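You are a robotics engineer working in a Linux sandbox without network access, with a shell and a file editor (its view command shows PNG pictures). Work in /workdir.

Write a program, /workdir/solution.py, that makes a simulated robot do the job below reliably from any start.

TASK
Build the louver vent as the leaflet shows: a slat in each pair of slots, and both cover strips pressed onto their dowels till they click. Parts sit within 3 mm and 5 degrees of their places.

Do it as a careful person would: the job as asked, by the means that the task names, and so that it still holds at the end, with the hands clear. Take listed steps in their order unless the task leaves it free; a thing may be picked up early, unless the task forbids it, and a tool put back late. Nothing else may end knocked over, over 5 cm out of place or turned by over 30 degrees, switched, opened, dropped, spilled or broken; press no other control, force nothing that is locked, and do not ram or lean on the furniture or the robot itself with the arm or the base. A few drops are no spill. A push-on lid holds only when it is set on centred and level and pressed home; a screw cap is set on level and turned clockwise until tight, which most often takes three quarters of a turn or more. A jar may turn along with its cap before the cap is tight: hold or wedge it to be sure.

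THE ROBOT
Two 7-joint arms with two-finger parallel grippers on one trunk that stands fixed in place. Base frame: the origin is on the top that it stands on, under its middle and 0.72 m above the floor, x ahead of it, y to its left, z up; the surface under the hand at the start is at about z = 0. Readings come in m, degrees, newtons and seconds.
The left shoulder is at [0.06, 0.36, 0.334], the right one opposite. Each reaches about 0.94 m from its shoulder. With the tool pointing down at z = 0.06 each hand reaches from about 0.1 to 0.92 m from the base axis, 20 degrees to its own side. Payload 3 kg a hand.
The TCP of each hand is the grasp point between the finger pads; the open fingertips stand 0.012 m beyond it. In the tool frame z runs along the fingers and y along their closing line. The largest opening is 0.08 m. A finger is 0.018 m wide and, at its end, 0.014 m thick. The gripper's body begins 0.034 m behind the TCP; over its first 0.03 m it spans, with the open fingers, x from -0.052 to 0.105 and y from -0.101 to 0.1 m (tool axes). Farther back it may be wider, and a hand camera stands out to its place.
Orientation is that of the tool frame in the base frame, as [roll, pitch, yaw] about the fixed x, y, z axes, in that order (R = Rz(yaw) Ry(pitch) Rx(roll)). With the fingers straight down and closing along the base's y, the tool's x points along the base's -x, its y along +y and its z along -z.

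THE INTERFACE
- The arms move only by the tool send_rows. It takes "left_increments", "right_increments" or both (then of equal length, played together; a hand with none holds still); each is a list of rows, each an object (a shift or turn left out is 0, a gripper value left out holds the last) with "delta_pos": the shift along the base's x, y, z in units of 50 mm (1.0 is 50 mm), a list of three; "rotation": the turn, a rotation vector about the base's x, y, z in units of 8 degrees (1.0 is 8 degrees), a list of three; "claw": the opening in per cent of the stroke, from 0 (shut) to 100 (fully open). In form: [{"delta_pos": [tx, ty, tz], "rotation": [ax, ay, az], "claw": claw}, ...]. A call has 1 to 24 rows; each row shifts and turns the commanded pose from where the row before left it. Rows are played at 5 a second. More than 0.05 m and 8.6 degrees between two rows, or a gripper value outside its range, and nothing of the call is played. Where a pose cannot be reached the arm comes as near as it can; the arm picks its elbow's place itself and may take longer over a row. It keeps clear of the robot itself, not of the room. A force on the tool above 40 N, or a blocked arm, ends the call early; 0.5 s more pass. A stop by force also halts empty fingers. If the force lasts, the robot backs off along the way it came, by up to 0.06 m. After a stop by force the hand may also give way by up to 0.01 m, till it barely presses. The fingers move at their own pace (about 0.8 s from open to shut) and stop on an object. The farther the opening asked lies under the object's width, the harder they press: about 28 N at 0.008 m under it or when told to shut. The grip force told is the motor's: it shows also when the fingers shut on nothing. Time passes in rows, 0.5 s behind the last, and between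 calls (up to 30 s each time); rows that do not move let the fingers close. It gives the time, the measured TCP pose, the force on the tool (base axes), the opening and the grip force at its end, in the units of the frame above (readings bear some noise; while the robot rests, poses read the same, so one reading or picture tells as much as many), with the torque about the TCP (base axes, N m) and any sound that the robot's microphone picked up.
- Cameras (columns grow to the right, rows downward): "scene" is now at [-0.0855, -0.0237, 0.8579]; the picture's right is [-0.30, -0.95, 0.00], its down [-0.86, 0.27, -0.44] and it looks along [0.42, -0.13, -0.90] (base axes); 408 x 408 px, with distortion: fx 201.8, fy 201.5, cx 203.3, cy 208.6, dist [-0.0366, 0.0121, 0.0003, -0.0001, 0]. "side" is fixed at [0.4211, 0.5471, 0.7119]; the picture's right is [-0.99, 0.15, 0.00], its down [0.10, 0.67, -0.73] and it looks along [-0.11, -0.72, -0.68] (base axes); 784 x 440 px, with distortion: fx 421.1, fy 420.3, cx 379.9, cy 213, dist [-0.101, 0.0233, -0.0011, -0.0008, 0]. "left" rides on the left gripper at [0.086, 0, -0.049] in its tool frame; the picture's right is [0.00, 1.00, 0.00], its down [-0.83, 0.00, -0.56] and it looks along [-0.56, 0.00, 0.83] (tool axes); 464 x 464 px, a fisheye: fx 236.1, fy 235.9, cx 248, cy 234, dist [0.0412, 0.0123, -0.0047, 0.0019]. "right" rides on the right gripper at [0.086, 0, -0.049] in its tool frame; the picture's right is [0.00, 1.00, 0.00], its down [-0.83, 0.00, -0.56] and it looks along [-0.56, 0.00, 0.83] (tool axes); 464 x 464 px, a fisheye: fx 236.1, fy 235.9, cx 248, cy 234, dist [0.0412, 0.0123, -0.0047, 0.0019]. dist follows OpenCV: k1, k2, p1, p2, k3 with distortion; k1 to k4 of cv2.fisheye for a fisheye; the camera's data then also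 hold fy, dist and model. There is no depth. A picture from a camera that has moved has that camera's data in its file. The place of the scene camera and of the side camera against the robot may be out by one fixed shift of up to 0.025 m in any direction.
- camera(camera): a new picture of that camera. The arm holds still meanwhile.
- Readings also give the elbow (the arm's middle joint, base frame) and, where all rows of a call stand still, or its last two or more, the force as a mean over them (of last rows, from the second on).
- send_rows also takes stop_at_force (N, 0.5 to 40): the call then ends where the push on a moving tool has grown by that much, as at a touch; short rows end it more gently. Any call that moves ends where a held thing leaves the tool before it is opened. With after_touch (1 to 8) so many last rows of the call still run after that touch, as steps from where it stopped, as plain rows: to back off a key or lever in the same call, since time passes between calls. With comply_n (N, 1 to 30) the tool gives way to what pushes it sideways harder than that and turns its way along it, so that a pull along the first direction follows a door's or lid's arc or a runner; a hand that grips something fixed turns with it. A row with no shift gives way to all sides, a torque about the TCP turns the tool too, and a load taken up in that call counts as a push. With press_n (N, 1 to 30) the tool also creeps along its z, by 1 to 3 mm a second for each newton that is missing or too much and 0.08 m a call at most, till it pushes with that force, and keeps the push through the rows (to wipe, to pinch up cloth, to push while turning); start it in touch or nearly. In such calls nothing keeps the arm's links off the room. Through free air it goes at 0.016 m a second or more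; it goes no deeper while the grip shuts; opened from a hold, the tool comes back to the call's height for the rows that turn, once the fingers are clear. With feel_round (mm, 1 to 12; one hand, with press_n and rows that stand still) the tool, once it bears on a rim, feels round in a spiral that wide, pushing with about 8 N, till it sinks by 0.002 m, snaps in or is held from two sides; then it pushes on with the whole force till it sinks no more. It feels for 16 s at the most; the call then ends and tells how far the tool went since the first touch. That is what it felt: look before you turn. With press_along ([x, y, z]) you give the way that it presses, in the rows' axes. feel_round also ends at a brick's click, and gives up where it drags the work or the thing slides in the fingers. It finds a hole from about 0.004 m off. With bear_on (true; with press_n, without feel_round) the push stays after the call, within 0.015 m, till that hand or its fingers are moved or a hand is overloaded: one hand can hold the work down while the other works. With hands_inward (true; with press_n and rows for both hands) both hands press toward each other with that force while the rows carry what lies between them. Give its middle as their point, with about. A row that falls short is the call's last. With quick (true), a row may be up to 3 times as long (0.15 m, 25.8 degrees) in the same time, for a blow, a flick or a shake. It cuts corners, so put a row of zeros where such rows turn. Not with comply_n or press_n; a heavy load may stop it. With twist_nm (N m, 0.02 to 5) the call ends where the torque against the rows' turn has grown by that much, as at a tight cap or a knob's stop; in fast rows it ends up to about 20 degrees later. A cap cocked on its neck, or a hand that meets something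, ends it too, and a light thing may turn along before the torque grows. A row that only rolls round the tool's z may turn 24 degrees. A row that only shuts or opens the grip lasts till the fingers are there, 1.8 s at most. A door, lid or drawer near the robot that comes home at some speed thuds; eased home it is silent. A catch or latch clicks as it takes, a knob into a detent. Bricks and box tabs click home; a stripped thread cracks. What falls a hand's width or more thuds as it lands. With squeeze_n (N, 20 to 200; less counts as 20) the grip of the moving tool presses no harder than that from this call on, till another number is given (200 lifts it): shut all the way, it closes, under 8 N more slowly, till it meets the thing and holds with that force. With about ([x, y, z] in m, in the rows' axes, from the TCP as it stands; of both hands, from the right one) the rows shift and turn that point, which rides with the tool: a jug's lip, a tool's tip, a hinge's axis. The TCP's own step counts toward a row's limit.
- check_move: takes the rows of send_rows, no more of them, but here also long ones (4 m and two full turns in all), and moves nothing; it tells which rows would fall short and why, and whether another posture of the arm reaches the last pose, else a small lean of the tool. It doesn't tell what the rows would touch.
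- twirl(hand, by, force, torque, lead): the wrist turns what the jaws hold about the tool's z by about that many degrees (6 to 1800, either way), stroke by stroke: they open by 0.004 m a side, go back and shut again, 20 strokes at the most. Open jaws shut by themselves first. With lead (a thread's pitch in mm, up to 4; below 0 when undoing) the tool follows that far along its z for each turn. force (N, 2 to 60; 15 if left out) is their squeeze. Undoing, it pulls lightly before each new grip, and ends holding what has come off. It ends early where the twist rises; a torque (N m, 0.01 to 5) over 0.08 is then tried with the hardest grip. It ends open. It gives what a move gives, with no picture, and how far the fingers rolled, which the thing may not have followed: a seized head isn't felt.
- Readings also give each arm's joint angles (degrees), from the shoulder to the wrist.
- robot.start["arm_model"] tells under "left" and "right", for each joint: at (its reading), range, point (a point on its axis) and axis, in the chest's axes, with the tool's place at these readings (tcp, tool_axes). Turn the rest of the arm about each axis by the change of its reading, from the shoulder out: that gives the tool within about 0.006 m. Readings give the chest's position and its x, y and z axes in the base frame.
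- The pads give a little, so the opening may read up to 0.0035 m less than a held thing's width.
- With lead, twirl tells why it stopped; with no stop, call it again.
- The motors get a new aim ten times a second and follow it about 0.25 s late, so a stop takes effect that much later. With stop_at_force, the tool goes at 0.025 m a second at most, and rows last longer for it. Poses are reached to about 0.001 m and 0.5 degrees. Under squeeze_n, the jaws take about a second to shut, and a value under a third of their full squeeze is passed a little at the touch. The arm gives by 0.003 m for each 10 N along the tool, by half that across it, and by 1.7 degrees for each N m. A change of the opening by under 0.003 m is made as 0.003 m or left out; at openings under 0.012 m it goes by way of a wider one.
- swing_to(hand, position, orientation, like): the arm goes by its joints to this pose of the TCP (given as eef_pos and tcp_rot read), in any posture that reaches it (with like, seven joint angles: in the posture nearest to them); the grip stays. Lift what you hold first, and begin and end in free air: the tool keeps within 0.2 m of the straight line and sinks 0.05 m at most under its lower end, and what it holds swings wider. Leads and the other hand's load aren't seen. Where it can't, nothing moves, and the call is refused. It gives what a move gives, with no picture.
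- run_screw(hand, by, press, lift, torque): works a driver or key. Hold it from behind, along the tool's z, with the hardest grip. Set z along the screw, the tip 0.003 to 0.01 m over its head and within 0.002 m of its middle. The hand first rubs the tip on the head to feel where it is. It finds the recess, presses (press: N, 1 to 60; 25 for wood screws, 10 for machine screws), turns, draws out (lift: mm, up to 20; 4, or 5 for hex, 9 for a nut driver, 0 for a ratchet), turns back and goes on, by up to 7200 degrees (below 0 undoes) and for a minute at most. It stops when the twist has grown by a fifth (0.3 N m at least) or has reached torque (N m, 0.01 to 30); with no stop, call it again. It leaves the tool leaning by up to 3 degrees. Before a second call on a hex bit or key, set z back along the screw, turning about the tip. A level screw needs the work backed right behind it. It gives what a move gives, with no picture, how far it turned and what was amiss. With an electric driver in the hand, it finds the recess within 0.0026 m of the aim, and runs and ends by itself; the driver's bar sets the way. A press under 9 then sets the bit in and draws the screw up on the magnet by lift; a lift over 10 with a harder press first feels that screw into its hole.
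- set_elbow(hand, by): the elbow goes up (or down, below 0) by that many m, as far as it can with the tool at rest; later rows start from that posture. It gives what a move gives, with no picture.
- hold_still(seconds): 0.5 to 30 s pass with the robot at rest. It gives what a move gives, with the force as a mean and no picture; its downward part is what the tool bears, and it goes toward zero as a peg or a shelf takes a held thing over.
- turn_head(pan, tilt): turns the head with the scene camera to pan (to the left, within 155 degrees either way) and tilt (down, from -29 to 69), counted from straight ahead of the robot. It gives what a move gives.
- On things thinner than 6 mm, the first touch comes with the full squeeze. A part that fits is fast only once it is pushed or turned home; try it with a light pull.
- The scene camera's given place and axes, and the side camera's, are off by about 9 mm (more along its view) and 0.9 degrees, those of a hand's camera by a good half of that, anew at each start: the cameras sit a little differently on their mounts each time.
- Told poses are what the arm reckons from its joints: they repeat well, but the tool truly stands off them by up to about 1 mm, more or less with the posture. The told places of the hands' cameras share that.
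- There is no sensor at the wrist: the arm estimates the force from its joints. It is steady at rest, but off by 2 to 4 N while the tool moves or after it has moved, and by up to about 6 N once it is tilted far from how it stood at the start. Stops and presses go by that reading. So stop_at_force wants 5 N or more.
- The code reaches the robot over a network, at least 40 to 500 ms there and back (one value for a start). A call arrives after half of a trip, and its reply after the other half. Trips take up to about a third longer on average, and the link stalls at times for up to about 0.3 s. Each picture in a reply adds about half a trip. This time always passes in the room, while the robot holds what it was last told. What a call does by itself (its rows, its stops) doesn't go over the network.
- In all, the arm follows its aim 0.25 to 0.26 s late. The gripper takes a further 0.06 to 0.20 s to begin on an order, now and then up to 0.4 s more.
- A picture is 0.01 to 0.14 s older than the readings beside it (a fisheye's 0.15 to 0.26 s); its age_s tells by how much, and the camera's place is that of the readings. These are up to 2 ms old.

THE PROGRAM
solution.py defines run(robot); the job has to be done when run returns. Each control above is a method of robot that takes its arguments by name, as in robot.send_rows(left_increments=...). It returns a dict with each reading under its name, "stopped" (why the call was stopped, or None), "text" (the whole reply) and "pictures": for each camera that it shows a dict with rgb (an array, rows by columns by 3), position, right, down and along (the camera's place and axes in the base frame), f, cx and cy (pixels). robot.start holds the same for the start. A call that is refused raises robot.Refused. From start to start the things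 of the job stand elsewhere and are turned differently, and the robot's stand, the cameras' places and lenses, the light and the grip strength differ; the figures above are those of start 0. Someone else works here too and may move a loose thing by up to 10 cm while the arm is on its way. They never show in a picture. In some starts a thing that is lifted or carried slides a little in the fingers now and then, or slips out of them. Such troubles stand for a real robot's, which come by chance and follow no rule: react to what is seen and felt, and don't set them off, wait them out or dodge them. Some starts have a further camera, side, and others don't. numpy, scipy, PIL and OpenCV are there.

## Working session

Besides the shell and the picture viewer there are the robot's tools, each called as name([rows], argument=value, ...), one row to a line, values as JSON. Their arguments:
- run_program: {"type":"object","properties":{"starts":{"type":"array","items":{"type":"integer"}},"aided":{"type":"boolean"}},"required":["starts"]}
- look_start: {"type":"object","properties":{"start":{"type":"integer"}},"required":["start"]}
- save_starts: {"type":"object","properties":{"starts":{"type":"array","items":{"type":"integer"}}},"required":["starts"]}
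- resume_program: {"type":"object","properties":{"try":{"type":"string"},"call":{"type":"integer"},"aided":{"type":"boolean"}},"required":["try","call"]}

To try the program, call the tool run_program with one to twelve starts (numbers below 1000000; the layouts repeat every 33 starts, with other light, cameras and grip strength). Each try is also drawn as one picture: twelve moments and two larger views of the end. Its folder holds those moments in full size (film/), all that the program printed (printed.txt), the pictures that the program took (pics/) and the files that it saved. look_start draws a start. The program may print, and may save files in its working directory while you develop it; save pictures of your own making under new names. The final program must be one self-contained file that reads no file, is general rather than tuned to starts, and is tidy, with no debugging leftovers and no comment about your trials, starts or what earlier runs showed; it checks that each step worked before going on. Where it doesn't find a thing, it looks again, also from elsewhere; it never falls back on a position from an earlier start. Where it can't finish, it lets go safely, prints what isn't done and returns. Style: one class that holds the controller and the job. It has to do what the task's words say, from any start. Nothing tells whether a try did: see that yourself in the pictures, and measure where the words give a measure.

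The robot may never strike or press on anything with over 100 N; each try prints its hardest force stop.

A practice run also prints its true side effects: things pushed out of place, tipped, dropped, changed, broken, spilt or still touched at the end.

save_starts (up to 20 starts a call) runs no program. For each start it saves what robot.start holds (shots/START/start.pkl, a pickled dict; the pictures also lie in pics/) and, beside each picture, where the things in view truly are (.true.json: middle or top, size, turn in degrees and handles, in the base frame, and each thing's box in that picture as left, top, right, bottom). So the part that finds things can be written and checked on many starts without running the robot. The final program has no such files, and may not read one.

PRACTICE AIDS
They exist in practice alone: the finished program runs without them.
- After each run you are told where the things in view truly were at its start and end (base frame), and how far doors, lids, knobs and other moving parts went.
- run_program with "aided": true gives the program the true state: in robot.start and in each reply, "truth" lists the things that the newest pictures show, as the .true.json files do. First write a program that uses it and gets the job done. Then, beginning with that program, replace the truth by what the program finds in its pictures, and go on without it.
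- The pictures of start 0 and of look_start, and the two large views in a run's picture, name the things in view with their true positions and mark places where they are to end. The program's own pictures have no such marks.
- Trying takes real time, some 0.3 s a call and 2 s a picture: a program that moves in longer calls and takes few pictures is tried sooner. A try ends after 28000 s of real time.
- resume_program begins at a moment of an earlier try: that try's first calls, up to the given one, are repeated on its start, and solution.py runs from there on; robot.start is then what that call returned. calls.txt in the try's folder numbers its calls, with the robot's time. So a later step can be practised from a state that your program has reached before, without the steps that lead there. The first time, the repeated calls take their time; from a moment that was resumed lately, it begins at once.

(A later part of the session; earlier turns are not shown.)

```bash
cd /workdir && ls && wc -l src/*.py && cat src/10_head.py && cat src/30_arm.py
```

```text
__pycache__
aid_full.py
base.py
brief.py
build.sh
bur.py
cal.pkl
col.py
dev.py
e1.py
e2.py
e3.py
ed.py
ent.py
ent2.py
ent3.py
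ent4.py
ev.py
final.py
fit0.py
fm.py
held.py
kin.py
lay.pkl
look1.py
meet.py
mont.py
moved.py
pics
res.py
runs
shots
show.py
slides.py
solution.py
src
src_v1
st.py
start0
strays.py
summ.py
sv.py
t1.py
t2.py
t3.py
t4.py
t5.py
t_hand.py
t_slat.py
t_strip.py
t_survey.py
v
vis0.py
  123 src/10_head.py
  230 src/30_arm.py
  282 src/40_vision.py
  714 src/50_job.py
  123 src/90_dev.py
  130 src/aid1.py
   25 src/exp1.py
   27 src/exp2.py
 1654 total
"""Build the louver vent: nine slats into their slots, then two cover strips onto their dowels.

Poses are 4 x 4 matrices in the base frame, lengths are in m and angles in degrees.
The frame's x runs along its rails, toward the end that the slats lean to; its origin is on the bench.
A loose part's origin is the middle of its upper side, with x along it and z down, like the tool's.
"""
import functools
import itertools
import math
from types import SimpleNamespace

import cv2
import numpy as np
from scipy.spatial.transform import Rotation

HANDS = ("left", "right")

# The frame: half sizes outside and inside, its slots and its dowels.
FRAME_TOP, FRAME_OUT, FRAME_IN = 0.036, (0.177, 0.105), (0.142, 0.070)
SLOTS, SLOT_PITCH, FIRST_MOUTH, MOUTH, SLOT_BACK = 9, 0.028, 0.1275, 0.009, 0.078
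DOWEL_X, DOWEL_Y, DOWEL_TOP, HOLE = 0.130, 0.083, 0.047, 0.0068
HOME_X, HOME_Z = 0.112, 0.020
# The parts (a slat on its edge, a slat lying flat, a cover strip): length, width along the closing line, height.
SLAT, FLAT, STRIP = (0.155, 0.006, 0.0385), (0.155, 0.0385, 0.006), (0.320, 0.026, 0.012)
CHAMFER, SLAT_TOP = 0.0015, 0.0505
# A spot on a part that the shut fingertips bear on, to drag it.
SPOT = (0.0, 0.0, 0.0)
# The hand: how far its fingertips stand beyond the TCP, and the box of its body.
FINGERTIP, BODY = 0.012, ((-0.032, 0.032), (-0.101, 0.101), (-0.10, -0.034))
# The TCP's height when it carries a part and when the arm swings.
CARRY, SWING = 0.105, 0.125


def shift(x=0.0, y=0.0, z=0.0):
    pose = np.eye(4)
    pose[:3, 3] = x, y, z
    return pose


def turn(axis, degrees):
    pose = np.eye(4)
    pose[:3, :3] = Rotation.from_euler(axis, degrees, degrees=True).as_matrix()
    return pose


def nudge(step):
    """The pose for a shift (m) followed by a rotation vector (rad), or a stack of such poses."""
    pose = np.tile(np.eye(4), (*step.shape[:-1], 1, 1))
    pose[..., :3, 3], pose[..., :3, :3] = step[..., :3], Rotation.from_rotvec(step[..., 3:]).as_matrix()
    return pose


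def rigid(columns, position):
    """The pose at a position whose axes are nearest to these columns."""
    u, _, vt = np.linalg.svd(np.stack(columns, axis=1))
    pose = shift(*position)
    pose[:3, :3] = u @ vt
    return pose


def carry(pose, points):
    return np.asarray(points, float) @ pose[:3, :3].T + pose[:3, 3]


def between(a, b):
    """The shift and the rotation vector (degrees) from pose a to pose b, in the base's axes."""
    return b[:3, 3] - a[:3, 3], Rotation.from_matrix(b[:3, :3] @ a[:3, :3].T).as_rotvec(degrees=True)


def stepped(pose, move, rotation):
    """A pose after a shift and a turn (degrees) along the base's axes."""
    result = shift(*(pose[:3, 3] + move))
    result[:3, :3] = Rotation.from_rotvec(rotation, degrees=True).as_matrix() @ pose[:3, :3]
    return result


def apart(a, b):
    return tuple(float(np.linalg.norm(v)) for v in between(a, b))


def raised(pose, dz):
    return shift(z=dz) @ pose


def at_height(pose, z):
    return raised(pose, z - pose[2, 3])


def block(pose, size):
    """Points that fill a box whose origin is the middle of its upper side."""
    spans = (-size[0] / 2, size[0] / 2), (-size[1] / 2, size[1] / 2), (0, size[2])
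    grid = np.meshgrid(*(np.linspace(low, high, 2 + int((high - low) / 0.007)) for low, high in spans))
    return carry(pose, np.stack(grid, axis=-1).reshape(-1, 3))


def heading(v):
    return math.degrees(math.atan2(v[1], v[0]))


inv = np.linalg.inv
DOWN = np.diag([-1.0, 1.0, -1.0, 1.0])
BODY_POINTS = np.array(list(itertools.product(*(np.linspace(*span, count) for span, count in zip(BODY, (3, 11, 3))))))
# Blends of (brown, light) in which the edges of a strip, the frame, a held slat and a slat in its stand show best.
LIGHT, PALE, BROWN, WOOD = (0, 1), (-1, 1), (1, 0), (1, 0.5)
# Ways to hold a part, as (cost, its pose in the tool's frame). Pitched and off-centre ones serve near a shoulder.
GRIPS = {
    SLAT: [(cost, turn("y", -pitch) @ shift(x, 0, -0.003))
           for cost, x, pitch in ((0, 0, 0), (0.25, 0.01, 6), (0.5, 0.015, 12), (0.7, 0.02, 18), (1.2, 0.025, 24), (0.9, 0, -10))],
    FLAT: [(cost + abs(pitch) / 25 + abs(roll) / 20,
            turn("y", -pitch) @ shift(side * x, 0, 0.007 - 0.00032 * abs(roll)) @ turn("x", roll) @ shift(z=-FLAT[2] / 2))
           for cost, x in ((0, 0.05), (0.2, 0.058), (0.4, 0.066), (0, 0.012), (0, 0.032))
           for side, pitch, roll in itertools.product((-1, 1), (0, 15, -15), (0, 10, -10, 18, -18))],
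    STRIP: [(abs(x - 0.05) * 15 + abs(pitch) / 25, turn("y", -pitch) @ shift(-x, 0, 0.0015 + 0.00016 * abs(pitch)))
            for x in (0.035, 0.05, 0.07, 0.085, 0.1) for pitch in (0, 10, 20, -10) if x > 0.04 or pitch > 0],
    SPOT: [(abs(x) * 30 + abs(pitch) / 25, turn("y", -pitch) @ shift(z=FINGERTIP) @ turn("z", yaw) @ shift(x))
           for x in (0, -0.025, 0.025) for yaw in (0, 90) for pitch in (0, 15)],
}
# How wide the fingers open for a part, and from how far the hand looks at it before it grips.
OPENING, HOVER = {SLAT: 0.026, FLAT: 0.047, STRIP: 0.034, SPOT: 0.0}, {SLAT: 0.04, FLAT: 0.06, STRIP: 0.06}


class GiveUp(Exception):
    """The job cannot go on."""


class LouverJob:
    """Drives both arms and their cameras through the job."""

    def __init__(self, robot):
        self.robot = robot
        self.state = robot.start
        self.aim = {hand: self.tool(hand) for hand in HANDS}
        self.arm = {hand: self.read_arm(hand) for hand in HANDS}
        self.mount = {hand: self.read_mount(hand) for hand in HANDS}
        self.parked, self.heard, self.bench_colour = set(), "", {}
        self.frame, self.frames, self.bench = None, {}, None
        self.slats, self.strips, self.grooves, self.empty, self.covers = [], [], [], list(range(SLOTS)), []
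        self.lost, self.put_off, self.barred, self.searched, self.tried = None, [], [], [], []
        self.chance = np.random.default_rng(0)

    # ---------------------------------------------------------------- the arms' reach

    def read_arm(self, hand):
        model, chest = self.state["arm_model"][hand], np.array(self.state["chest position"])
        axes, points = np.array(model["axis"]), np.array(model["point"]) + chest
        return SimpleNamespace(
            at=np.array(model["at"]), limits=np.array(model["range"]), points=points, shoulder=points[0],
            axes=axes / np.linalg.norm(axes, axis=1, keepdims=True),
            tool=rigid(np.array(model["tool_axes"]), model["tcp"] + chest))

    def read_mount(self, hand):
        picture = self.state["pictures"][hand]
        camera = rigid([picture["right"], picture["down"], picture["along"]], picture["position"])
        return inv(self.tool(hand)) @ camera

    def forward(self, hand, joints):
        """The tool's pose and its Jacobian at these joint angles."""
        arm, pose, points, axes = self.arm[hand], np.eye(4), [], []
        turns = Rotation.from_rotvec(arm.axes * (joints - arm.at)[:, None], degrees=True).as_matrix()
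        for point, axis, rotation in zip(arm.points, arm.axes, turns):
            points.append(carry(pose, point))
            axes.append(pose[:3, :3] @ axis)
            step = shift(*(point - rotation @ point))
            step[:3, :3] = rotation
            pose = pose @ step
        pose, axes = pose @ arm.tool, np.array(axes)
        return pose, np.vstack([np.cross(axes, pose[:3, 3] - points).T, 0.3 * axes.T])

    def posture(self, hand, pose):
        """The joint angles that reach a pose with the elbow upright, or None."""
        arm = self.arm[hand]
        joints = np.array([0.0, 10.0, 0.0, 125.0, 0.0, 45.0, 0.0])
        joints[0] = arm.axes[0, 2] * heading(pose[:3, 3] - arm.shoulder)
        start = self.forward(hand, joints)[0]
        joints[6] = -arm.axes[0, 2] * (heading(pose[:3, 0]) - heading(start[:3, 0]))
        middle = arm.limits[6].mean()
        joints[6] = (joints[6] - middle + 180) % 360 - 180 + middle
        for _ in range(25):
            reached, jacobian = self.forward(hand, joints)
            move, rotation = between(reached, pose)
            error = np.r_[move, 0.3 * np.radians(rotation)]
            if np.linalg.norm(error) < 0.001:
                return joints
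            jacobian[:, 2] = 0
            step = np.degrees(jacobian.T @ np.linalg.solve(jacobian @ jacobian.T + 1e-4 * np.eye(6), error))
            joints = joints + step / max(1.0, np.abs(step).max() / 20)
        return None

    def strain(self, hand, *poses):
        """0 for poses in easy reach, about 1 at the edge of it, infinite beyond it or against the robot."""
        worst, limits = 0.0, self.arm[hand].limits
        for pose in poses:
            body = carry(pose, BODY_POINTS)
            if (np.hypot(body[:, 0], body[:, 1]) < np.where(body[:, 2] < 0.09, 0.056, 0.03)).any():
                return math.inf
            if any((np.linalg.norm((body - arm.shoulder)[:, :2], axis=1) < 0.106).any() for arm in self.arm.values()):
                return math.inf
            joints = self.posture(hand, pose)
            if joints is None:
                return math.inf
            room, wanted = np.minimum(joints - limits[:, 0], limits[:, 1] - joints), np.array([30, 20, 30, 14, 40, 30, 35])
            stretched, wrist_straight = (55 - joints[3]) / 30, (14 - joints[5]) / 20
            forearm = np.linspace(self.arm[hand].shoulder, carry(pose, (0, 0, -0.21)), 20)
            round_trunk = min(0.9, (0.13 - np.hypot(forearm[:, 0], forearm[:, 1]).min()) / 0.07)
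            worst = max(worst, np.max((wanted - room) / (0.85 * wanted)), stretched, wrist_straight, round_trunk)
        return worst if worst < 1 else math.inf

    # ---------------------------------------------------------------- moving

    def tool(self, hand):
        return shift(*self.state[hand + "_eef_pos"]) @ turn("xyz", self.state[hand + "_tcp_rot"])

    def opening(self, hand):
        return self.state[hand + "_opening"]

    @staticmethod
    def rows(start, poses, step, angle):
        rows = []
        for pose in poses:
            move, rotation = between(start, pose)
            count = max(1, math.ceil(max(np.linalg.norm(move) / step, np.linalg.norm(rotation) / angle)))
            rows += [{"delta_pos": (move / count / 0.05).tolist(), "rotation": (rotation / count / 8).tolist()}
                     for _ in range(count)]
            start = pose
        return rows

    def note(self, reply):
        self.state = reply
        self.heard += str(reply.get("heard") or "")

    def send(self, hand, rows, **options):
        try:
            self.note(self.robot.send_rows(**{hand + "_increments": rows}, **options))
        except self.robot.Refused as reason:
            self.state = {**self.state, "stopped": str(reason)}

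    def arrived(self, hand, aim):
        distance, rotation = apart(self.tool(hand), aim)
        there = not self.state["stopped"] and distance < 0.008 and rotation < 3
        self.aim[hand] = aim if there else self.tool(hand)
        self.parked.discard(hand)
        return there

    def move(self, hand, *poses, step=0.03, angle=7.5, **options):
        """Goes through the poses in straight lines; tells whether the last one was reached."""
        rows = self.rows(self.aim[hand], poses, step, angle)
        for first in range(0, len(rows), 24):
            batch, aim = rows[first:first + 24], self.aim[hand]
            for row in batch:
                aim = stepped(aim, np.multiply(row["delta_pos"], 0.05), np.multiply(row["rotation"], 8))
            self.send(hand, batch, **options)
            if not self.arrived(hand, aim):
                return False
        return True

    def swing(self, hand, pose):
        """Goes to a pose by the joints, with the elbow upright."""
        joints = self.posture(hand, pose)
        if joints is None:
            return False
        orientation = Rotation.from_matrix(pose[:3, :3]).as_euler("xyz", degrees=True)
        try:
            self.note(self.robot.swing_to(
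                hand=hand, position=pose[:3, 3].tolist(), orientation=orientation.tolist(), like=joints.tolist()))
        except self.robot.Refused:
            return False
        return self.arrived(hand, pose)

    def settle(self, hand, pose, tolerance=0.0004):
        """Goes to a pose in free air and trims it until the arm reads it; each try comes in along the tool."""
        aim = pose
        for _ in range(4):
            self.move(hand, aim @ shift(z=-0.004), aim, aim, step=0.015)
            move, rotation = between(self.tool(hand), pose)
            blocked = np.linalg.norm(move) > 0.003
            if blocked or np.linalg.norm((move @ pose[:3, :3])[:2]) < tolerance and np.linalg.norm(rotation) < 0.2:
                break
            aim = stepped(aim, 0.7 * move, 0.7 * rotation)

    def grip(self, hand, opening):
        self.send(hand, [{"claw": opening / 0.0008}])

    @staticmethod
    def other(hand):
        return HANDS[1 - HANDS.index(hand)]

    def gate(self, hand, pose, height=SWING):
        """The pose above this one from which the hand moves clear of the parts, the trunk and the leaflet."""
        pose = at_height(pose, max(pose[2, 3], height))
        if self.frame is None or pose[2, 3] > 0.3:
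            return pose
        beyond = (pose[:3, 3] - self.frame[:3, 3]) @ self.away()
        back = max(beyond, 0) if np.hypot(*pose[:2, 3]) > 0.25 else np.hypot(*pose[:2, 3]) - 0.25
        gate = shift(*-back * self.away()) @ pose
        return gate if self.strain(hand, gate) < math.inf else pose

    def away(self):
        """The direction across the frame that leads away from the robot."""
        return self.frame[:3, 1] * np.sign(self.frame[:3, 1] @ self.frame[:3, 3])

    def withdraw(self, hand, height=SWING):
        here, gate = self.aim[hand], self.gate(hand, self.aim[hand], height)
        return apart(here, gate)[0] < 0.002 or self.move(hand, at_height(here, gate[2, 3]), gate)

    def travel(self, hand, goal):
        """Swings across the bench to a goal, with the other arm out of the way."""
        self.park(self.other(hand))
        self.withdraw(hand)
        gate = self.gate(hand, goal)
        return self.swing(hand, gate) and (apart(gate, goal)[0] < 0.001 or self.move(hand, at_height(goal, gate[2, 3]), goal))

    def sweep(self, hand, grip, goal):
        """Takes a held part straight to a goal; it turns about its own middle, the way round that the wrist can follow."""
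        start, joints = self.aim[hand] @ grip, self.posture(hand, goal @ inv(grip))
        if joints is None:
            return False
        change, yaw = joints - self.state[hand + "_joint angles"], heading(goal[:, 0]) - heading(start[:, 0])
        yaw += 360 * round((self.arm[hand].axes[0, 2] * (change[0] - change[6]) - yaw) / 360)
        move, tilt = between(start, stepped(goal, 0, (0, 0, -yaw)))
        shares = np.linspace(0, 1, 2 + int(abs(yaw) / 21))[1:]
        return self.move(hand, *(stepped(stepped(start, t * move, t * tilt), 0, (0, 0, t * yaw)) @ inv(grip) for t in shares))

    def bring(self, plan, *places):
        """Carries the held part low over the places and down to the last one; tells whether it got there."""
        hand, tool = plan.hand, inv(plan.grip)
        self.park(self.other(hand))
        if not self.withdraw(hand, CARRY):
            return False
        if all(self.sweep(hand, plan.grip, raised(place, max(CARRY - (place @ tool)[2, 3], 0))) for place in places):
            return apart(self.aim[hand], places[-1] @ tool)[0] < 0.001 or self.move(hand, places[-1] @ tool)
        return plan.size != STRIP and self.opening(hand) > 0.003 and self.travel(hand, places[-1] @ tool)

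    def bear(self, hand, rows, force, **options):
        """Pushes down with a force through the rows."""
        self.send(hand, rows, press_n=force, press_along=[0, 0, -1], **options)
        self.aim[hand] = self.tool(hand)

    def lift_off(self, hand):
        """Takes the push away and lifts the hand clear."""
        for _ in range(2):
            self.move(hand, raised(self.aim[hand], 0.03), step=0.035)
            self.aim[hand] = self.tool(hand)
            if not self.state["stopped"]:
                break

    def park(self, hand):
        """Raises a hand to where it is out of the other's way and its camera sees the bench."""
        if hand not in self.parked:
            x, y, _ = self.arm[hand].shoulder
            pose = shift(x + 0.28, y, 0.50) @ DOWN @ turn("y", 20)
            self.withdraw(hand)
            if self.swing(hand, pose) or self.move(hand, raised(self.aim[hand], 0.15)) and self.swing(hand, pose):
                self.parked.add(hand)
```

```bash
cd /workdir && cat src/40_vision.py && cat src/90_dev.py && cat build.sh && cat dev.py ed.py ev.py brief.py res.py
```

```text
    # ---------------------------------------------------------------- pictures

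    def look(self, hand):
        """A new picture from a hand, once that has stood still for longer than a picture is old."""
        self.send(hand, [{}])
        picture = self.robot.camera(camera=hand)["pictures"][hand]
        return self.develop(hand, picture, self.tool(hand), self.opening(hand))

    def develop(self, hand, picture, tool, opening):
        """Maps of how red (like the bench), brown (like a slat) and light a picture is, and of what the hand leaves in sight."""
        view = SimpleNamespace(hand=hand, tool=tool, lens=picture, rgb=picture["rgb"].astype(np.float32))
        rows, columns = np.indices(view.rgb.shape[:2])
        across, down = (columns - picture["cx"]) / picture["f"], (rows - picture["cy"]) / picture["fy"]
        view.clear = ((np.hypot(across, down) < 1.07) & (down < 0.70 - 0.23 * across ** 2)).astype(np.uint8)
        for side in (-1, 1):
            for near, far, top, bottom in ((0.0, 0.016, -0.007, 0.012), (0.008, 0.029, -0.040, -0.006)):
                corners = list(itertools.product((-0.01, 0.01), side * (opening / 2 + np.array([near, far])), (top, bottom)))
                self.hide(view, carry(tool, corners))
        r, g, b = np.log(cv2.GaussianBlur(view.rgb, (0, 0), 0.7) + 6).transpose(2, 0, 1)
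        red, brown = r - 2 * g + b, g - b
        if hand not in self.bench_colour:
            bench = (view.clear > 0) & (red > np.percentile(red[view.clear > 0], 75))
            self.bench_colour[hand] = np.median(red[bench]), np.median(brown[bench])
        bench_red, bench_brown = self.bench_colour[hand]
        view.red, view.brown, view.light = 1 + (red - bench_red) / 0.45, (brown - bench_brown) / 0.35, g
        view.tone = np.dstack([0.5 * view.red, 0.7 * view.brown, view.light])
        return view

    def hide(self, view, corners):
        outline = cv2.convexHull(np.round(self.project(view, corners)).astype(np.int32))
        cv2.fillConvexPoly(view.clear, outline, 0)
        cv2.polylines(view.clear, [outline], True, 0, 5)

    def camera(self, view):
        return view.tool @ self.mount[view.hand]

    def project(self, view, points, camera=None):
        local = carry(inv(self.camera(view) if camera is None else camera), points)
        radius = np.hypot(local[..., 0], local[..., 1]) + 1e-12
        angle, lens = np.arctan2(radius, local[..., 2]), view.lens
        bent = angle * np.polyval([*lens["dist"][::-1], 1], np.minimum(angle, 1.4) ** 2)
        return local[..., :2] * (bent / radius)[..., None] * (lens["f"], lens["fy"]) + (lens["cx"], lens["cy"])

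    @staticmethod
    def sample(image, pixels):
        pixels = pixels.astype(np.float32)
        return cv2.remap(image, pixels[..., 0], pixels[..., 1], cv2.INTER_LINEAR)

    # ---------------------------------------------------------------- finding things by their colours

    def overhead(self, views, centre, size, cell):
        """The views' maps laid out on a level square round a centre; the nearest camera counts most."""
        steps = (np.arange(size) - (size - 1) / 2) * cell
        points = centre + np.stack([*np.meshgrid(steps, steps), np.zeros((size, size))], axis=-1)
        total, weights = 0, 1e-9
        for view in views:
            pixels = self.project(view, points)
            distance = np.linalg.norm(points - self.camera(view)[:3, 3], axis=-1, keepdims=True)
            weight = self.sample(view.clear, pixels)[..., None] * distance ** -12
            yellow = (cv2.blur(view.brown, (3, 3)) > 1.25) & (view.light > np.median(view.light))
            brown = np.clip(view.brown, 0, 1) * (1 - cv2.dilate(yellow.astype(np.uint8), np.ones((7, 7))))
            maps = [np.clip(view.red, 0, 1), brown, view.light, np.ones_like(view.red)]
            total, weights = total + weight * self.sample(np.dstack(maps), pixels), weights + weight
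        return (total / weights).astype(np.float32)

    def search(self, views, centre, reach, cell, angles, score, least, size):
        """Slides and turns a pattern of patches over the overhead maps; gives its best places as (score, pose), apart by size."""
        inner, margin = 2 * round(reach / cell) + 1, round((size[0] / 2 + 0.04) / cell)
        count = inner + 2 * margin
        maps, middle, found = self.overhead(views, centre, count, cell), (count - 1) / 2, []
        for angle in angles:
            turned = cv2.warpAffine(maps, cv2.getRotationMatrix2D((middle, middle), angle, 1), (count, count))

            @functools.cache
            def means(length, width):
                sums = cv2.split(cv2.blur(turned, tuple(2 * int(side / cell / 2) + 1 for side in (length, width))))
                return [total / (sums[3] + 1e-3) for total in sums[:3]] + [sums[3]]

            def patch(length, width, along=0.0, across=0.0):
                row, column = margin + round(across / cell), margin + round(along / cell)
                red, brown, light, seen = (mean[row:row + inner, column:column + inner] for mean in means(length, width))
                return SimpleNamespace(red=red, brown=brown, light=light, seen=seen)

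            scores = score(patch)
            for row, column in np.argwhere((scores > least) & (scores == cv2.dilate(scores, np.ones((7, 7))))) + margin:
                if math.hypot(row - middle, column - middle) * cell < reach:
                    place = shift(*centre) @ turn("z", angle) @ shift((column - middle) * cell, (row - middle) * cell)
                    found.append((float(scores[row - margin, column - margin]), place))
        kept = []
        for value, place in sorted(found, key=lambda item: -item[0]):
            if not any((np.abs(carry(inv(other), place[:3, 3])[:2]) < size).all() for _, other in kept):
                kept.append((value, place))
        return kept

    @staticmethod
    def frame_score(patch):
        sides = [patch(0.32, 0.028, across=s * 0.098) for s in (-1, 1)] + [patch(0.028, 0.18, along=s * 0.168) for s in (-1, 1)]
        inside = patch(0.26, 0.12)
        return inside.red - np.max([side.red + 1 - side.seen for side in sides], axis=0) - np.mean([side.red for side in sides], axis=0)

    @staticmethod
    def stand_score(patch):
        parts = [patch(0.07, 0.045, along, across) for along in (-0.035, 0.035) for across in (-0.022, 0.022)]
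        return np.min([np.minimum(part.brown, 1 - part.red) * part.seen for part in parts], axis=0)

    @staticmethod
    def strip_score(patch):
        def step(inner, outer):
            return np.clip(inner.light - outer.light, -0.6, 0.6) * np.minimum(inner.seen, outer.seen)

        thirds = []
        for along in (-0.105, 0.0, 0.105):
            top = patch(0.105, 0.021, along)
            sides = [step(top, patch(0.105, 0.004, along, s * 0.019)) for s in (-1, 1)]
            thirds.append((np.min(sides, axis=0) + np.mean(sides, axis=0)) / 2 - 0.5 * top.brown - top.red)
        ends = [step(patch(0.012, 0.018, s * 0.152), patch(0.012, 0.018, s * 0.169)) for s in (-1, 1)]
        return (np.min(thirds, axis=0) + np.mean(thirds, axis=0)) / 2 + 0.3 * np.sum(ends, axis=0)

    @staticmethod
    def slat_score(patch):
        def wood(p):
            return np.exp(p.light) * p.brown

        top = patch(0.15, 0.004)
        level = wood(top) + 5
        ridge = [1 - wood(patch(0.15, 0.002, across=s * 0.006)) / level for s in (-1, 1)]
        tips = [(wood(patch(0.008, 0.004, s * 0.072)) - wood(patch(0.008, 0.004, s * 0.084))) / level for s in (-1, 1)]
        brown = np.min([patch(0.05, 0.004, along).brown for along in (-0.05, 0.0, 0.05)], axis=0)
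        return np.minimum(brown, 0.8) * (np.min(ridge, axis=0) + np.mean(ridge, axis=0) + np.clip(tips, -1, 1).mean(axis=0))

    @staticmethod
    def lying_score(size, patch):
        def step(inner, outer):
            return np.minimum(np.abs(inner.light - outer.light) + np.abs(inner.brown - outer.brown) + outer.red - inner.red, 0.6)

        x, y = size[0] / 2, size[1] / 2
        steps = [step(*(patch(0.6 * x, 0.004, along * x, s * (y + gap)) for gap in (-0.006, 0.005)))
                 for along in (-0.65, 0, 0.65) for s in (-1, 1)]
        steps += [step(*(patch(0.004, y, s * (x + gap)) for gap in (-0.01, 0.008))) for s in (-1, 1)]
        middle = patch(1.8 * x, y)
        off_colour = np.maximum(0.6 - middle.brown if size == FLAT else middle.brown - 0.3, 0)
        return (np.mean(steps, axis=0) - middle.red - off_colour) * middle.seen

    # ---------------------------------------------------------------- measuring things by their edges

    @staticmethod
    def edge(start, end, count, inward):
        """Points of a straight edge, each with the edge's direction and the side on which the part lies."""
        start, along = np.array(start, float), np.subtract(end, start)
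        return [(start + along * (i + 0.5) / count, along / np.linalg.norm(along), inward) for i in range(count)]

    def frame_edges(self):
        (x_out, y_out), (x_in, y_in), z, edges = FRAME_OUT, FRAME_IN, FRAME_TOP, []
        for s in (-1, 1):
            edges += self.edge((s * x_out, -y_out, z), (s * x_out, y_out, z), 30, (-s, 0, 0))
            edges += self.edge((-x_out, s * y_out, z), (x_out, s * y_out, z), 50, (0, -s, 0))
            edges += self.edge((s * x_in, -y_in, z), (s * x_in, y_in, z), 25, (s, 0, 0))
            for slot in range(SLOTS):
                high = FIRST_MOUTH - slot * SLOT_PITCH + MOUTH / 2
                low = high - MOUTH
                edges += self.edge((low - 0.002, s * y_in, z), (high - SLOT_PITCH + 0.002, s * y_in, z), 4, (0, s, 0))
                edges += self.edge((low + 0.0015, s * SLOT_BACK, z), (low + 0.005, s * SLOT_BACK, z), 2, (0, s, 0))
                for x, side in ((low, -1), (high, 1)):
                    edges += self.edge((x, s * (y_in + 0.002), z), (x, s * (SLOT_BACK - 0.002), z), 2, (side, 0, 0))
        return np.array(edges)

    def strip_edges(self):
        x, y, edges = STRIP[0] / 2, STRIP[1] / 2, []
        for s in (-1, 1):
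            edges += self.edge((-x, s * y, 0), (x, s * y, 0), 60, (0, -s, 0))
        for angle in np.linspace(0, 2 * np.pi, 24, endpoint=False):
            out = np.array([math.cos(angle), math.sin(angle), 0])
            edges.append((HOLE / 2 * out + (DOWEL_X, 0, 0), (-out[1], out[0], 0), out))
        return np.array(edges)

    def outline(self, view, pose, size, counts=(12, 50)):
        """The outline of a chamfered part, as a view shows it at this pose."""
        eye, edges = carry(inv(pose), self.camera(view)[:3, 3]), []
        for (axis, count), s in itertools.product(enumerate(counts), (-1, 1)):
            half, out, along = size[axis] / 2, s * np.eye(3)[axis], np.eye(3)[1 - axis] * (size[1 - axis] / 2 - CHAMFER)
            corners = (half - CHAMFER, 0), (half, CHAMFER), (half, size[2] - CHAMFER), (half - CHAMFER, size[2])
            reach, depth = max(corners, key=lambda corner: math.atan2(corner[0] - eye @ out, corner[1] - eye[2]))
            middle = reach * out + (0, 0, depth)
            edges += self.edge(middle - along, middle + along, count, -out)
        return np.array(edges)

    def near_outline(self, view, pose, size):
        """The outline of a part without the end that lies away from the camera."""
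        edges = self.outline(view, pose, size)
        return edges[edges[:, 2, 0] <= 0]

    def contrast(self, view, poses, edges, reach):
        """How much the colour changes within reach (pixels) across each edge point, for each of many poses."""
        points, along = (edges[:, k] @ poses[:, :3, :3].transpose(0, 2, 1) for k in (0, 1))
        points = points + poses[:, None, :3, 3]
        at = self.project(view, points)
        normals = (self.project(view, points + 1e-4 * along) - at)[..., ::-1] * (1, -1)
        normals *= reach / (np.linalg.norm(normals, axis=2, keepdims=True) + 1e-12)
        change = self.sample(view.tone, at + normals) - self.sample(view.tone, at - normals)
        return np.linalg.norm(change, axis=2) * self.sample(view.clear, at)

    def trace(self, view, image, pixels, normals, spans):
        """How far along its normal from each pixel the image steps up most, and whether it does so clearly."""
        steps = np.arange(-2 * math.ceil(spans.max()) - 7, 2 * math.ceil(spans.max()) + 8) / 2
        line, sideways = pixels[:, None] + steps[:, None] * normals[:, None], (normals[:, ::-1] * (1, -1))[:, None]

        def rise(picture):
            profile = sum(self.sample(picture, line + k * sideways) for k in (-1, 0, 1)) / 3
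            return profile[:, 4:] - profile[:, :-4]

        kind, colour, steps = rise(image), np.linalg.norm(rise(view.rgb), axis=2), steps[2:-2]
        clear = self.sample(view.clear, line)[:, 2:-2]
        best = np.argmax(kind * clear * np.exp(-(steps / spans[:, None]) ** 4), axis=1)
        colour = colour * (np.abs(steps - steps[best][:, None]) < 2.1)
        weight = np.maximum(colour - 0.6 * colour.max(axis=1, keepdims=True), 0) + 1e-9
        return (weight * steps).sum(axis=1) / weight.sum(axis=1), kind[np.arange(len(best)), best] > 0.06

    def fit(self, views, edges, channel, pose, doubt, mount_doubt=(0, 0)):
        """Moves a pose, by about its doubt (3 shifts, 3 turns), till the edges lie on steps of a channel in the views.

        Gives the pose, the change of the camera's mount and the share of the edges in sight that were met:
        of those along the model or of those across it, whichever is less.
        """
        scale = np.r_[doubt[:3], np.radians(doubt[3:]), [mount_doubt[0]] * 3, [math.radians(mount_doubt[1])] * 3]
        change, met = np.zeros(12), 0.0

        def pixels(view, points, values):
            return self.project(view, carry(pose @ nudge((values * scale)[:6]), points), self.camera(view) @ nudge((values * scale)[6:]))

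        for trust in (1.0, 0.7, 0.45, 0.3, 0.15, 0.07, 0.0, 0.0):
            found = []
            for view in views:
                points, along, inward = edges[self.sample(view.clear, pixels(view, edges[:, 0], change)[None])[0] > 0].transpose(1, 0, 2)
                if not len(points):
                    continue
                at = pixels(view, points, change)
                normals = (pixels(view, points + 1e-4 * along, change) - at)[:, ::-1] * (1, -1)
                normals *= np.sign(((pixels(view, points + 1e-4 * inward, change) - at) * normals).sum(axis=1, keepdims=True))
                normals /= np.linalg.norm(normals, axis=1, keepdims=True) + 1e-12
                slopes = np.stack([((pixels(view, points, change + 0.01 * unit) - at) * normals).sum(axis=1) * 100 for unit in np.eye(12)], axis=1)
                spans = np.minimum(2.5 + 2.5 * trust * np.linalg.norm(slopes, axis=1), 70)
                misses, good = self.trace(view, channel[0] * view.brown + channel[1] * view.light, at, normals, spans)
                found.append(np.column_stack([slopes, misses, spans, good, np.abs(inward[:, 0]) > 0.5]))
< truncated lines 245-281 >
...t(-scores)[:12]]
        return float(scores.max()), poses[0]


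# ======================= DEV ONLY =======================
def run(robot):
    import pickle, traceback, sys, random
    log, events, trail, flags = [], [], [], []
    rnd = random.Random(str(robot.start['left_eef_pos']) + str(robot.start['chest position']) + str(CFG.get('seed')))
    class Dev(LouverJob):
        fuse = None; drops = 0; offset = 0
        def look(self, hand):
            self.send(hand, [{}])
            r = self.robot.camera(camera=hand)
            tag = sys._getframe(1).f_code.co_name
            tag = sys._getframe(2).f_code.co_name if tag == '<listcomp>' else tag
            log.append(dict(tag=tag, hand=hand, pic=r['pictures'][hand], tool=self.tool(hand), truth=r.get('truth'), opening=self.opening(hand),
                            state={k: v for k, v in self.state.items() if k not in ('pictures', 'truth', 'arm_model')}, mount=self.mount[hand].copy(),
                            frame=self.frames.get(hand), fits=[],
                            world={k: list(getattr(self, k)) for k in ('empty', 'slats', 'strips', 'grooves', 'covers')}, lost=self.lost))
            events.append(f"{self.state['clock']:.1f} look#{len(log)-1} {tag} {hand}")
            return self.develop(hand, r['pictures'][hand], self.tool(hand), self.opening(hand))
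        def fit(self, views, edges, channel, pose, doubt, mount_doubt=(0, 0)):
            f = super().fit(views, edges, channel, pose, doubt, mount_doubt)
            log[-1]['fits'].append((edges.astype(np.float32), pose, f.pose, f.met))
            d = inv(pose) @ f.pose
            if len(log[-1]['fits']) < 4: events.append(f"      fit n={len(edges)} met={f.met:.2f} {np.round(d[:3,3]*1e3,1)} {np.round(Rotation.from_matrix(d[:3,:3]).as_rotvec(degrees=True),1)}")
            return f
        def note(self, r):
            super().note(r)
            fr = sys._getframe(1); names = []
            while fr and len(names) < 4:
                if fr.f_code.co_name not in ('send', 'note', 'wrapped') and fr.f_code.co_name not in names: names.append(fr.f_code.co_name)
                fr = fr.f_back
            extra = [l[:200] for l in r['text'].split('\n') if l.startswith(('heard', 'stopped')) or 'felt' in l or 'first touch' in l or 'short' in l or 'out of reach' in l]
            h = self.last
            events.append(f"{r['clock']:.1f} {'<'.join(names[:3])} {h[0]} {np.round(np.array(r[h+'_eef_pos'])*1e3,1).tolist()} {r[h+'_tcp_rot']} F={r[h+'_contact_force']} o={r[h+'_opening']} q={np.round(r[h+'_joint angles']).astype(int).tolist()} {extra or ''}")
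            if 'left the tool' in str(r['stopped']): flag('SLIP')
            if 'passed its limit' in str(r['stopped']): flag('HIT ' + '<'.join(names[:3]))
            if r.get('truth'): trail.append((r['clock'], r['truth']))
        def send(self, hand, rows, **o):
            self.last = hand
            if self.state['clock'] > CFG.get('limit', 1500): CFG['limit'] = 1e9; raise GiveUp('time')
            if self.fuse is not None and any('delta_pos' in r for r in rows):
                if len(rows) > self.fuse:
                    rows = [dict(r) for r in rows[:self.fuse + 3]]; rows[self.fuse]['claw'] = (self.opening(hand) + 0.02) / 0.0008
                    self.fuse = None; self.drops += 1
                    super().send(hand, rows, **o); events.append('!! forced drop')
                    super().send(hand, [{}, {}, {'claw': 0}]); self.state['stopped'] = 'forced'
                    return
                self.fuse -= len(rows)
            super().send(hand, rows, **o)
        def swing(self, hand, pose):
            self.last = hand; refusal.clear(); ok = super().swing(hand, pose)
            if not ok: flag(f"swing failed {hand} {np.round(pose[:3,3],3)}"); events.append(f'!! {refusal}')
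            return ok
        def insert_slat(self, plan):
            fresh = plan.groove is not None
            if fresh and rnd.random() < CFG.get('slat', 0): self.fuse = rnd.randrange(0, CFG.get('span', 22))
            self.offset = rnd.choice((-0.004, 0.004)) if rnd.random() < CFG.get('miss', 0) else 0
            try: return super().insert_slat(plan)
            finally: self.fuse = None
        def entered(self, plan):
            events.append(f"      entered: short {np.round(between(self.tool(plan.hand), self.aim[plan.hand])[0] * 1e3, 1)}")
            return super().entered(plan)
        def end_shift(self, a, b):
            d = super().end_shift(a, b); events.append(f'      end_shift {np.round(d * 1e3, 1)}'); return d
        def measure_frame(self, view):
            f = super().measure_frame(view); off, self.offset = self.offset, 0
            if f is None: flag('frame lost'); return None
            if np.ndim(off) == 0: off = shift(y=off)
            if np.abs(off - np.eye(4)).max() > 0: events.append(f'!! forced miss {off[:2, 3] * 1e3} {heading(off[:, 0]):.2f}')
            return f @ off
        def set_strip(self, plan, rail):
            if rnd.random() < CFG.get('strip', 0): self.fuse = rnd.randrange(0, 20)
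            if CFG.get('smiss'): a = rnd.uniform(0, 6.28); self.offset = shift(0.002 * math.cos(a), 0.002 * math.sin(a)) @ turn('z', rnd.uniform(-.5, .5))
            try: return super().set_strip(plan, rail)
            finally: self.fuse = None
        def climb(self, views, size, pose):
            r = super().climb(views, size, pose); log[-1].setdefault('climbs', []).append((pose, *r)); return r
        def find_stray(self, size, centre):
            p = super().find_stray(size, centre); log[-1]['stray'] = (size, centre, p)
            flag(f"stray#{len(log)-1}" + (' none' if p is None else ''), p is None); return p
        def drag(self, size, pose): flag('drag'); return super().drag(size, pose)
    def flag(text, show=True):
        events.append('!! ' + text)
        if show: flags.append(f"{job.state['clock']:.0f}s {text}")
    def watch(name, bad):
        f = getattr(Dev, name)
        def wrapped(self, *a, **k):
            r = f(self, *a, **k)
            if bad(r): flag(name + ' x')
            return r
        setattr(Dev, name, wrapped)
    for name in ('take', 'entered', 'slat_is_home', 'press_strip', 'travel', 'sweep'): watch(name, lambda r: not r)
    for name in ('locate_slat', 'locate_strip', 'hand_over'): watch(name, lambda r: r is None)
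    class Spy:
        def __getattr__(self, name):
            f = getattr(robot, name)
            if name not in ('swing_to', 'send_rows'): return f
            def call(**k):
                try: return f(**k)
                except robot.Refused as e:
                    refusal.append(str(e)[:300])
                    if name == 'send_rows': flag('REFUSED ' + str(e)[:100])
                    raise
            return call
    refusal = []
    if 'parent' in CFG:
        import base64
        snap = pickle.loads(base64.b64decode(SNAP)); start = robot.start
        Dev.read_arm = lambda self, h: SimpleNamespace(**snap['arm'][h]); Dev.read_mount = lambda self, h: snap['mount'][h]
        job = Dev(Spy()); job.__dict__.update({k: v for k, v in snap.items() if k not in ('arm', 'state')})
        CFG['limit'] += start['clock']; job.last = 'left'
        for name in ('survey', 'outline_bench', 'list_slats', 'list_strips'):
            setattr(job, name, lambda *a, name=name: delattr(job, name))
        if not job.empty: job.build_slats = lambda: None
    else: job = Dev(Spy())
    if CFG.get('skip'):
        job.empty = []; job.build_slats = lambda: None
    try: job.run()
    except Exception: traceback.print_exc(file=sys.stdout)
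    if log: log[0]['start'] = robot.start; log[0]['trail'] = trail; log[0]['parent'] = CFG.get('parent')
    pickle.dump(log, open('log.pkl', 'wb')); open('events.txt', 'w').write('\n'.join(events) + '\n')
    print('empty', job.empty, 'covers', len(job.covers), 'forced', job.drops, '; '.join(flags[:8]))
#!/bin/bash
cd /workdir; cat src/10_head.py src/30_arm.py src/40_vision.py src/50_job.py > final.py
if [ "$1" = final ]; then cp final.py solution.py; else cat final.py src/90_dev.py > solution.py; echo "CFG = dict($1)" >> solution.py; fi
python3 -m py_compile solution.py && wc -l final.py; python3 -m pyflakes final.py 2>/dev/null
import importlib.util,sys,glob,time,os
from show import *
np.set_printoptions(suppress=True,linewidth=200,precision=2)
src=''.join(open(f'/workdir/src/{n}.py').read() for n in ('10_head','30_arm','40_vision','50_job'))
exec(compile(src,'sol','exec'))
def job(L):
    while L[0].get('parent'): L=load(L[0]['parent'])
    j=LouverJob(SimpleNamespace(start=L[0]['start']))
    j.mount={h:j.read_mount(h) for h in HANDS}; j.arm={h:j.read_arm(h) for h in HANDS}
    j.views=[j.develop(e['hand'],e['pic'],e['tool'],e['opening']) for e in L[:2]]
    return j
def V(j,e): return j.develop(e['hand'],e['pic'],e['tool'],e['opening'])
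RUNS=['010_start0']+[f'012_start{s}' for s in (28,7,16,1,3,4,5)]
def truth(e,name): return [t for t in e['truth'] if t['name']==name]
def g8(x,lo=0,hi=1): return np.clip((x-lo)/(hi-lo)*255,0,255).astype(np.uint8)
light=lambda v:v.light
brown=lambda v:v.brown
def six(T): return np.r_[T[:3,3]*1e3,Rotation.from_matrix(T[:3,:3]).as_rotvec(degrees=True)]
def calib(j,L,verbose=False,n=4):
    f=j.search(j.views,(0.35,0,0.025),0.5,0.005,range(0,180,4),j.frame_score,0.1,(0.3,0.2))[0][1]
    E=j.frame_edges(); j.frames={}
    t=[t for t in L[0]['start']['truth'] if t['name']=='louver frame'][0]; j.true=shift(*t['centre'][:2])@turn('z',t['yaw'])
    for h in HANDS:
        vs=[V(j,e) for e in L if e['tag']=='cal' and e['hand']==h][:n]
        c=at_height(j.search(vs[:1],f[:3,3],0.04,0.002,heading(f[:,0])+np.arange(-5,6),j.frame_score,0.1,(0.3,0.2))[0][1],0)
        r=[j.fit(vs[:1],E,light,c@turn('z',a)@shift(z=z),(.004,.004,.005,.7,.7,1.0)) for a in (0,180) for z in (-.009,0,.009)]
        b=max(r,key=lambda x:x.met)
        flat=shift(*b.pose[:2,3])@turn('z',heading(b.pose[:,0]))
        m0=j.mount[h]; j.mount[h]=inv(vs[0].tool)@shift(z=-b.pose[2,3])@j.camera(vs[0])
        r2=j.fit(vs,E,light,flat,(.003,.003,.0001,.03,.03,.3),(.003,.5))
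        j.mount[h]=j.mount[h]@r2.mount; m=inv(m0)@j.mount[h]
        r3=j.fit(vs,E,light,r2.pose,(.001,.001,.0001,.02,.02,.1),(.001,.2))
        j.mount[h]=j.mount[h]@r3.mount; j.frames[h]=r3.pose
        if verbose: print(' ',h[0],np.round([x.met for x in r+[r2,r3]],2),six(inv(j.true)@r3.pose),six(m@r3.mount),np.abs(six(r3.mount)).max().round(2))
def draw(j,v,items,scale=2,box=None):
    im=cv2.resize((v.rgb*(0.6+0.4*v.clear[...,None])).astype(np.uint8),None,fx=scale,fy=scale,interpolation=cv2.INTER_CUBIC)
    for (E,p),c in zip(items,[(0,255,0),(0,255,255),(255,0,255)]):
        for u,w in (j.project(v,carry(p,E[:,0]))+0.5)*scale-0.5:
            if 0<=u<im.shape[1] and 0<=w<im.shape[0]: cv2.circle(im,(int(round(u)),int(round(w))),1,c,-1)
    return im if box is None else np.ascontiguousarray(im[box[1]*scale:box[3]*scale,box[0]*scale:box[2]*scale])
def job2(L):
    j=job(L)
    for e in L:
        if e['frame'] is not None: j.frames[e['hand']]=j.frame=e['frame']; j.mount[e['hand']]=e['mount']
    j.outline_bench(j.views); return j
def near(p,T):
    if not T: return 999
    return min(np.linalg.norm(np.array(t['centre'][:2])-p[:2,3]) for t in T)*1e3
def held_truth(e,name):
    T=[t for t in e['truth'] if t['name']==name]
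    return min(T,key=lambda t:np.linalg.norm(np.array(t['centre'])-e['tool'][:3,3])) if T else None
def restore(j,e):
    for k,v in e['world'].items(): setattr(j,k,list(v))
def desc(p,size=None):
    size=size or FLAT
    c=carry(p,(0,0,size[2]/2))*1e3
    return f"[{c[0]:.1f},{c[1]:.1f},{c[2]:.1f}] yaw{(heading(p[:,0])+90)%180-90:.1f} pitch{math.degrees(math.asin(np.clip(p[2,0],-1,1))):.1f} roll{math.degrees(math.asin(np.clip(p[2,1],-1,1))):.1f}"
def tdesc(e,p,name):
    T=[t for t in e['truth'] if t['name']==name]
    t=min(T,key=lambda t:np.linalg.norm(np.array(t['centre'])-p)); return f"{np.round(np.array(t['centre'])*1e3).astype(int).tolist()} yaw{t['yaw']} tilt{t['tilt']} z{np.round(np.array(t['foot_top_z'])*1e3).astype(int).tolist()}"
def sub(f,a,b):
    s=open(f).read()
    if s.count(a)!=1: print('!! SUB FAILED',f,s.count(a),a[:70]); return
    open(f,'w').write(s.replace(a,b))
def cut(f,a,b,new):
    s=open(f).read()
    if s.count(a)!=1 or b not in s[s.index(a):]: print('!! CUT FAILED',f,s.count(a),a[:70]); return
    i=s.index(a); k=s.index(b,i); open(f,'w').write(s[:i]+new+s[k:])
H,A,V,J,D=['/workdir/src/'+n+'.py' for n in ('10_head','30_arm','40_vision','50_job','90_dev')]
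import sys,re
run=sys.argv[1]; pat=sys.argv[2] if len(sys.argv)>2 else r'!!|stopped'; b=int(sys.argv[3]) if len(sys.argv)>3 else 2; a=int(sys.argv[4]) if len(sys.argv)>4 else 0
L=open(f'/workdir/runs/{run}/events.txt').read().split('\n')
if pat[0]=='@':
    t0,t1=map(float,pat[1:].split('-')); keep=set(); t=0
    for i,l in enumerate(L):
        m=re.match(r'(\d+\.\d)',l)
        if m: t=float(m.group(1))
        if t0<=t<=t1: keep.add(i)
else: keep={k for i,l in enumerate(L) if re.search(pat,l) for k in range(i-b,i+a+1)}
last=-1
for i in sorted(keep):
    if 0<=i<len(L):
        l=L[i]
        if re.match(r'[\d.]+ look<',l): continue
        l=l.replace('; the commanded pose is now the measured one','').replace('swing<swing','swing').replace(', ',',').replace('.0,',',').replace('.0]',']')
        l=re.sub(r'\s+',' ',l)
        print(('\n' if i>last+2 and last>=0 else '')+l[:230]); last=i
import sys,re
# one line per step of a run
L=open(f'/workdir/runs/{sys.argv[1]}/events.txt').read().split('\n'); t0,t1=(map(float,sys.argv[2:4]) if len(sys.argv)>3 else (0,1e9))
out=[];last=None;t=0
for l in L:
    m=re.match(r'(\d+\.\d) (\S+) (\S+)',l)
    if m: t=float(m.group(1))
    if not t0<=t<=t1: continue
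    if l.startswith('!!'): out.append('['+l[3:50]+']'); last=None
    elif m and not m.group(2).startswith('look'):
        names=[n for n in m.group(2).split('<') if n in ('take','drag','hand_over','lay_down','insert_slat','slat_is_home','set_strip','press_strip','look_round','fetch','survey')]
        if names and (names[0],m.group(3))!=last: last=(names[0],m.group(3)); out.append(f"{t:.0f}:{names[0]}-{m.group(3)}")
print(' '.join(out))
# res.py RUN k 'cfg': dev solution that goes on from look k of a run; prints the call to resume at
from dev import *
import base64,subprocess,re
run,k=sys.argv[1],int(sys.argv[2]); L=load(run); j=job2(L); e=L[k]
snap=dict(e['world']); snap.update(lost=e['lost'],frame=j.frame,frames=j.frames,mount=j.mount,bench=j.bench,bench_colour=j.bench_colour,arm={h:vars(a) for h,a in j.arm.items()},state=e['state'])
subprocess.run(['./build.sh',sys.argv[3]+f",parent='{run}'"])
open('solution.py','a').write(f"SNAP = {base64.b64encode(pickle.dumps(snap))!r}\n")
calls=[l.split() for l in open(f'runs/{run}/calls.txt') if re.match(r'\d+ ',l)]
c=min((c for c in calls if c[3]=='send_rows'),key=lambda c:abs(float(c[1])-e['state']['clock'])); print('resume',run,'call',c, e['tag'])
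```

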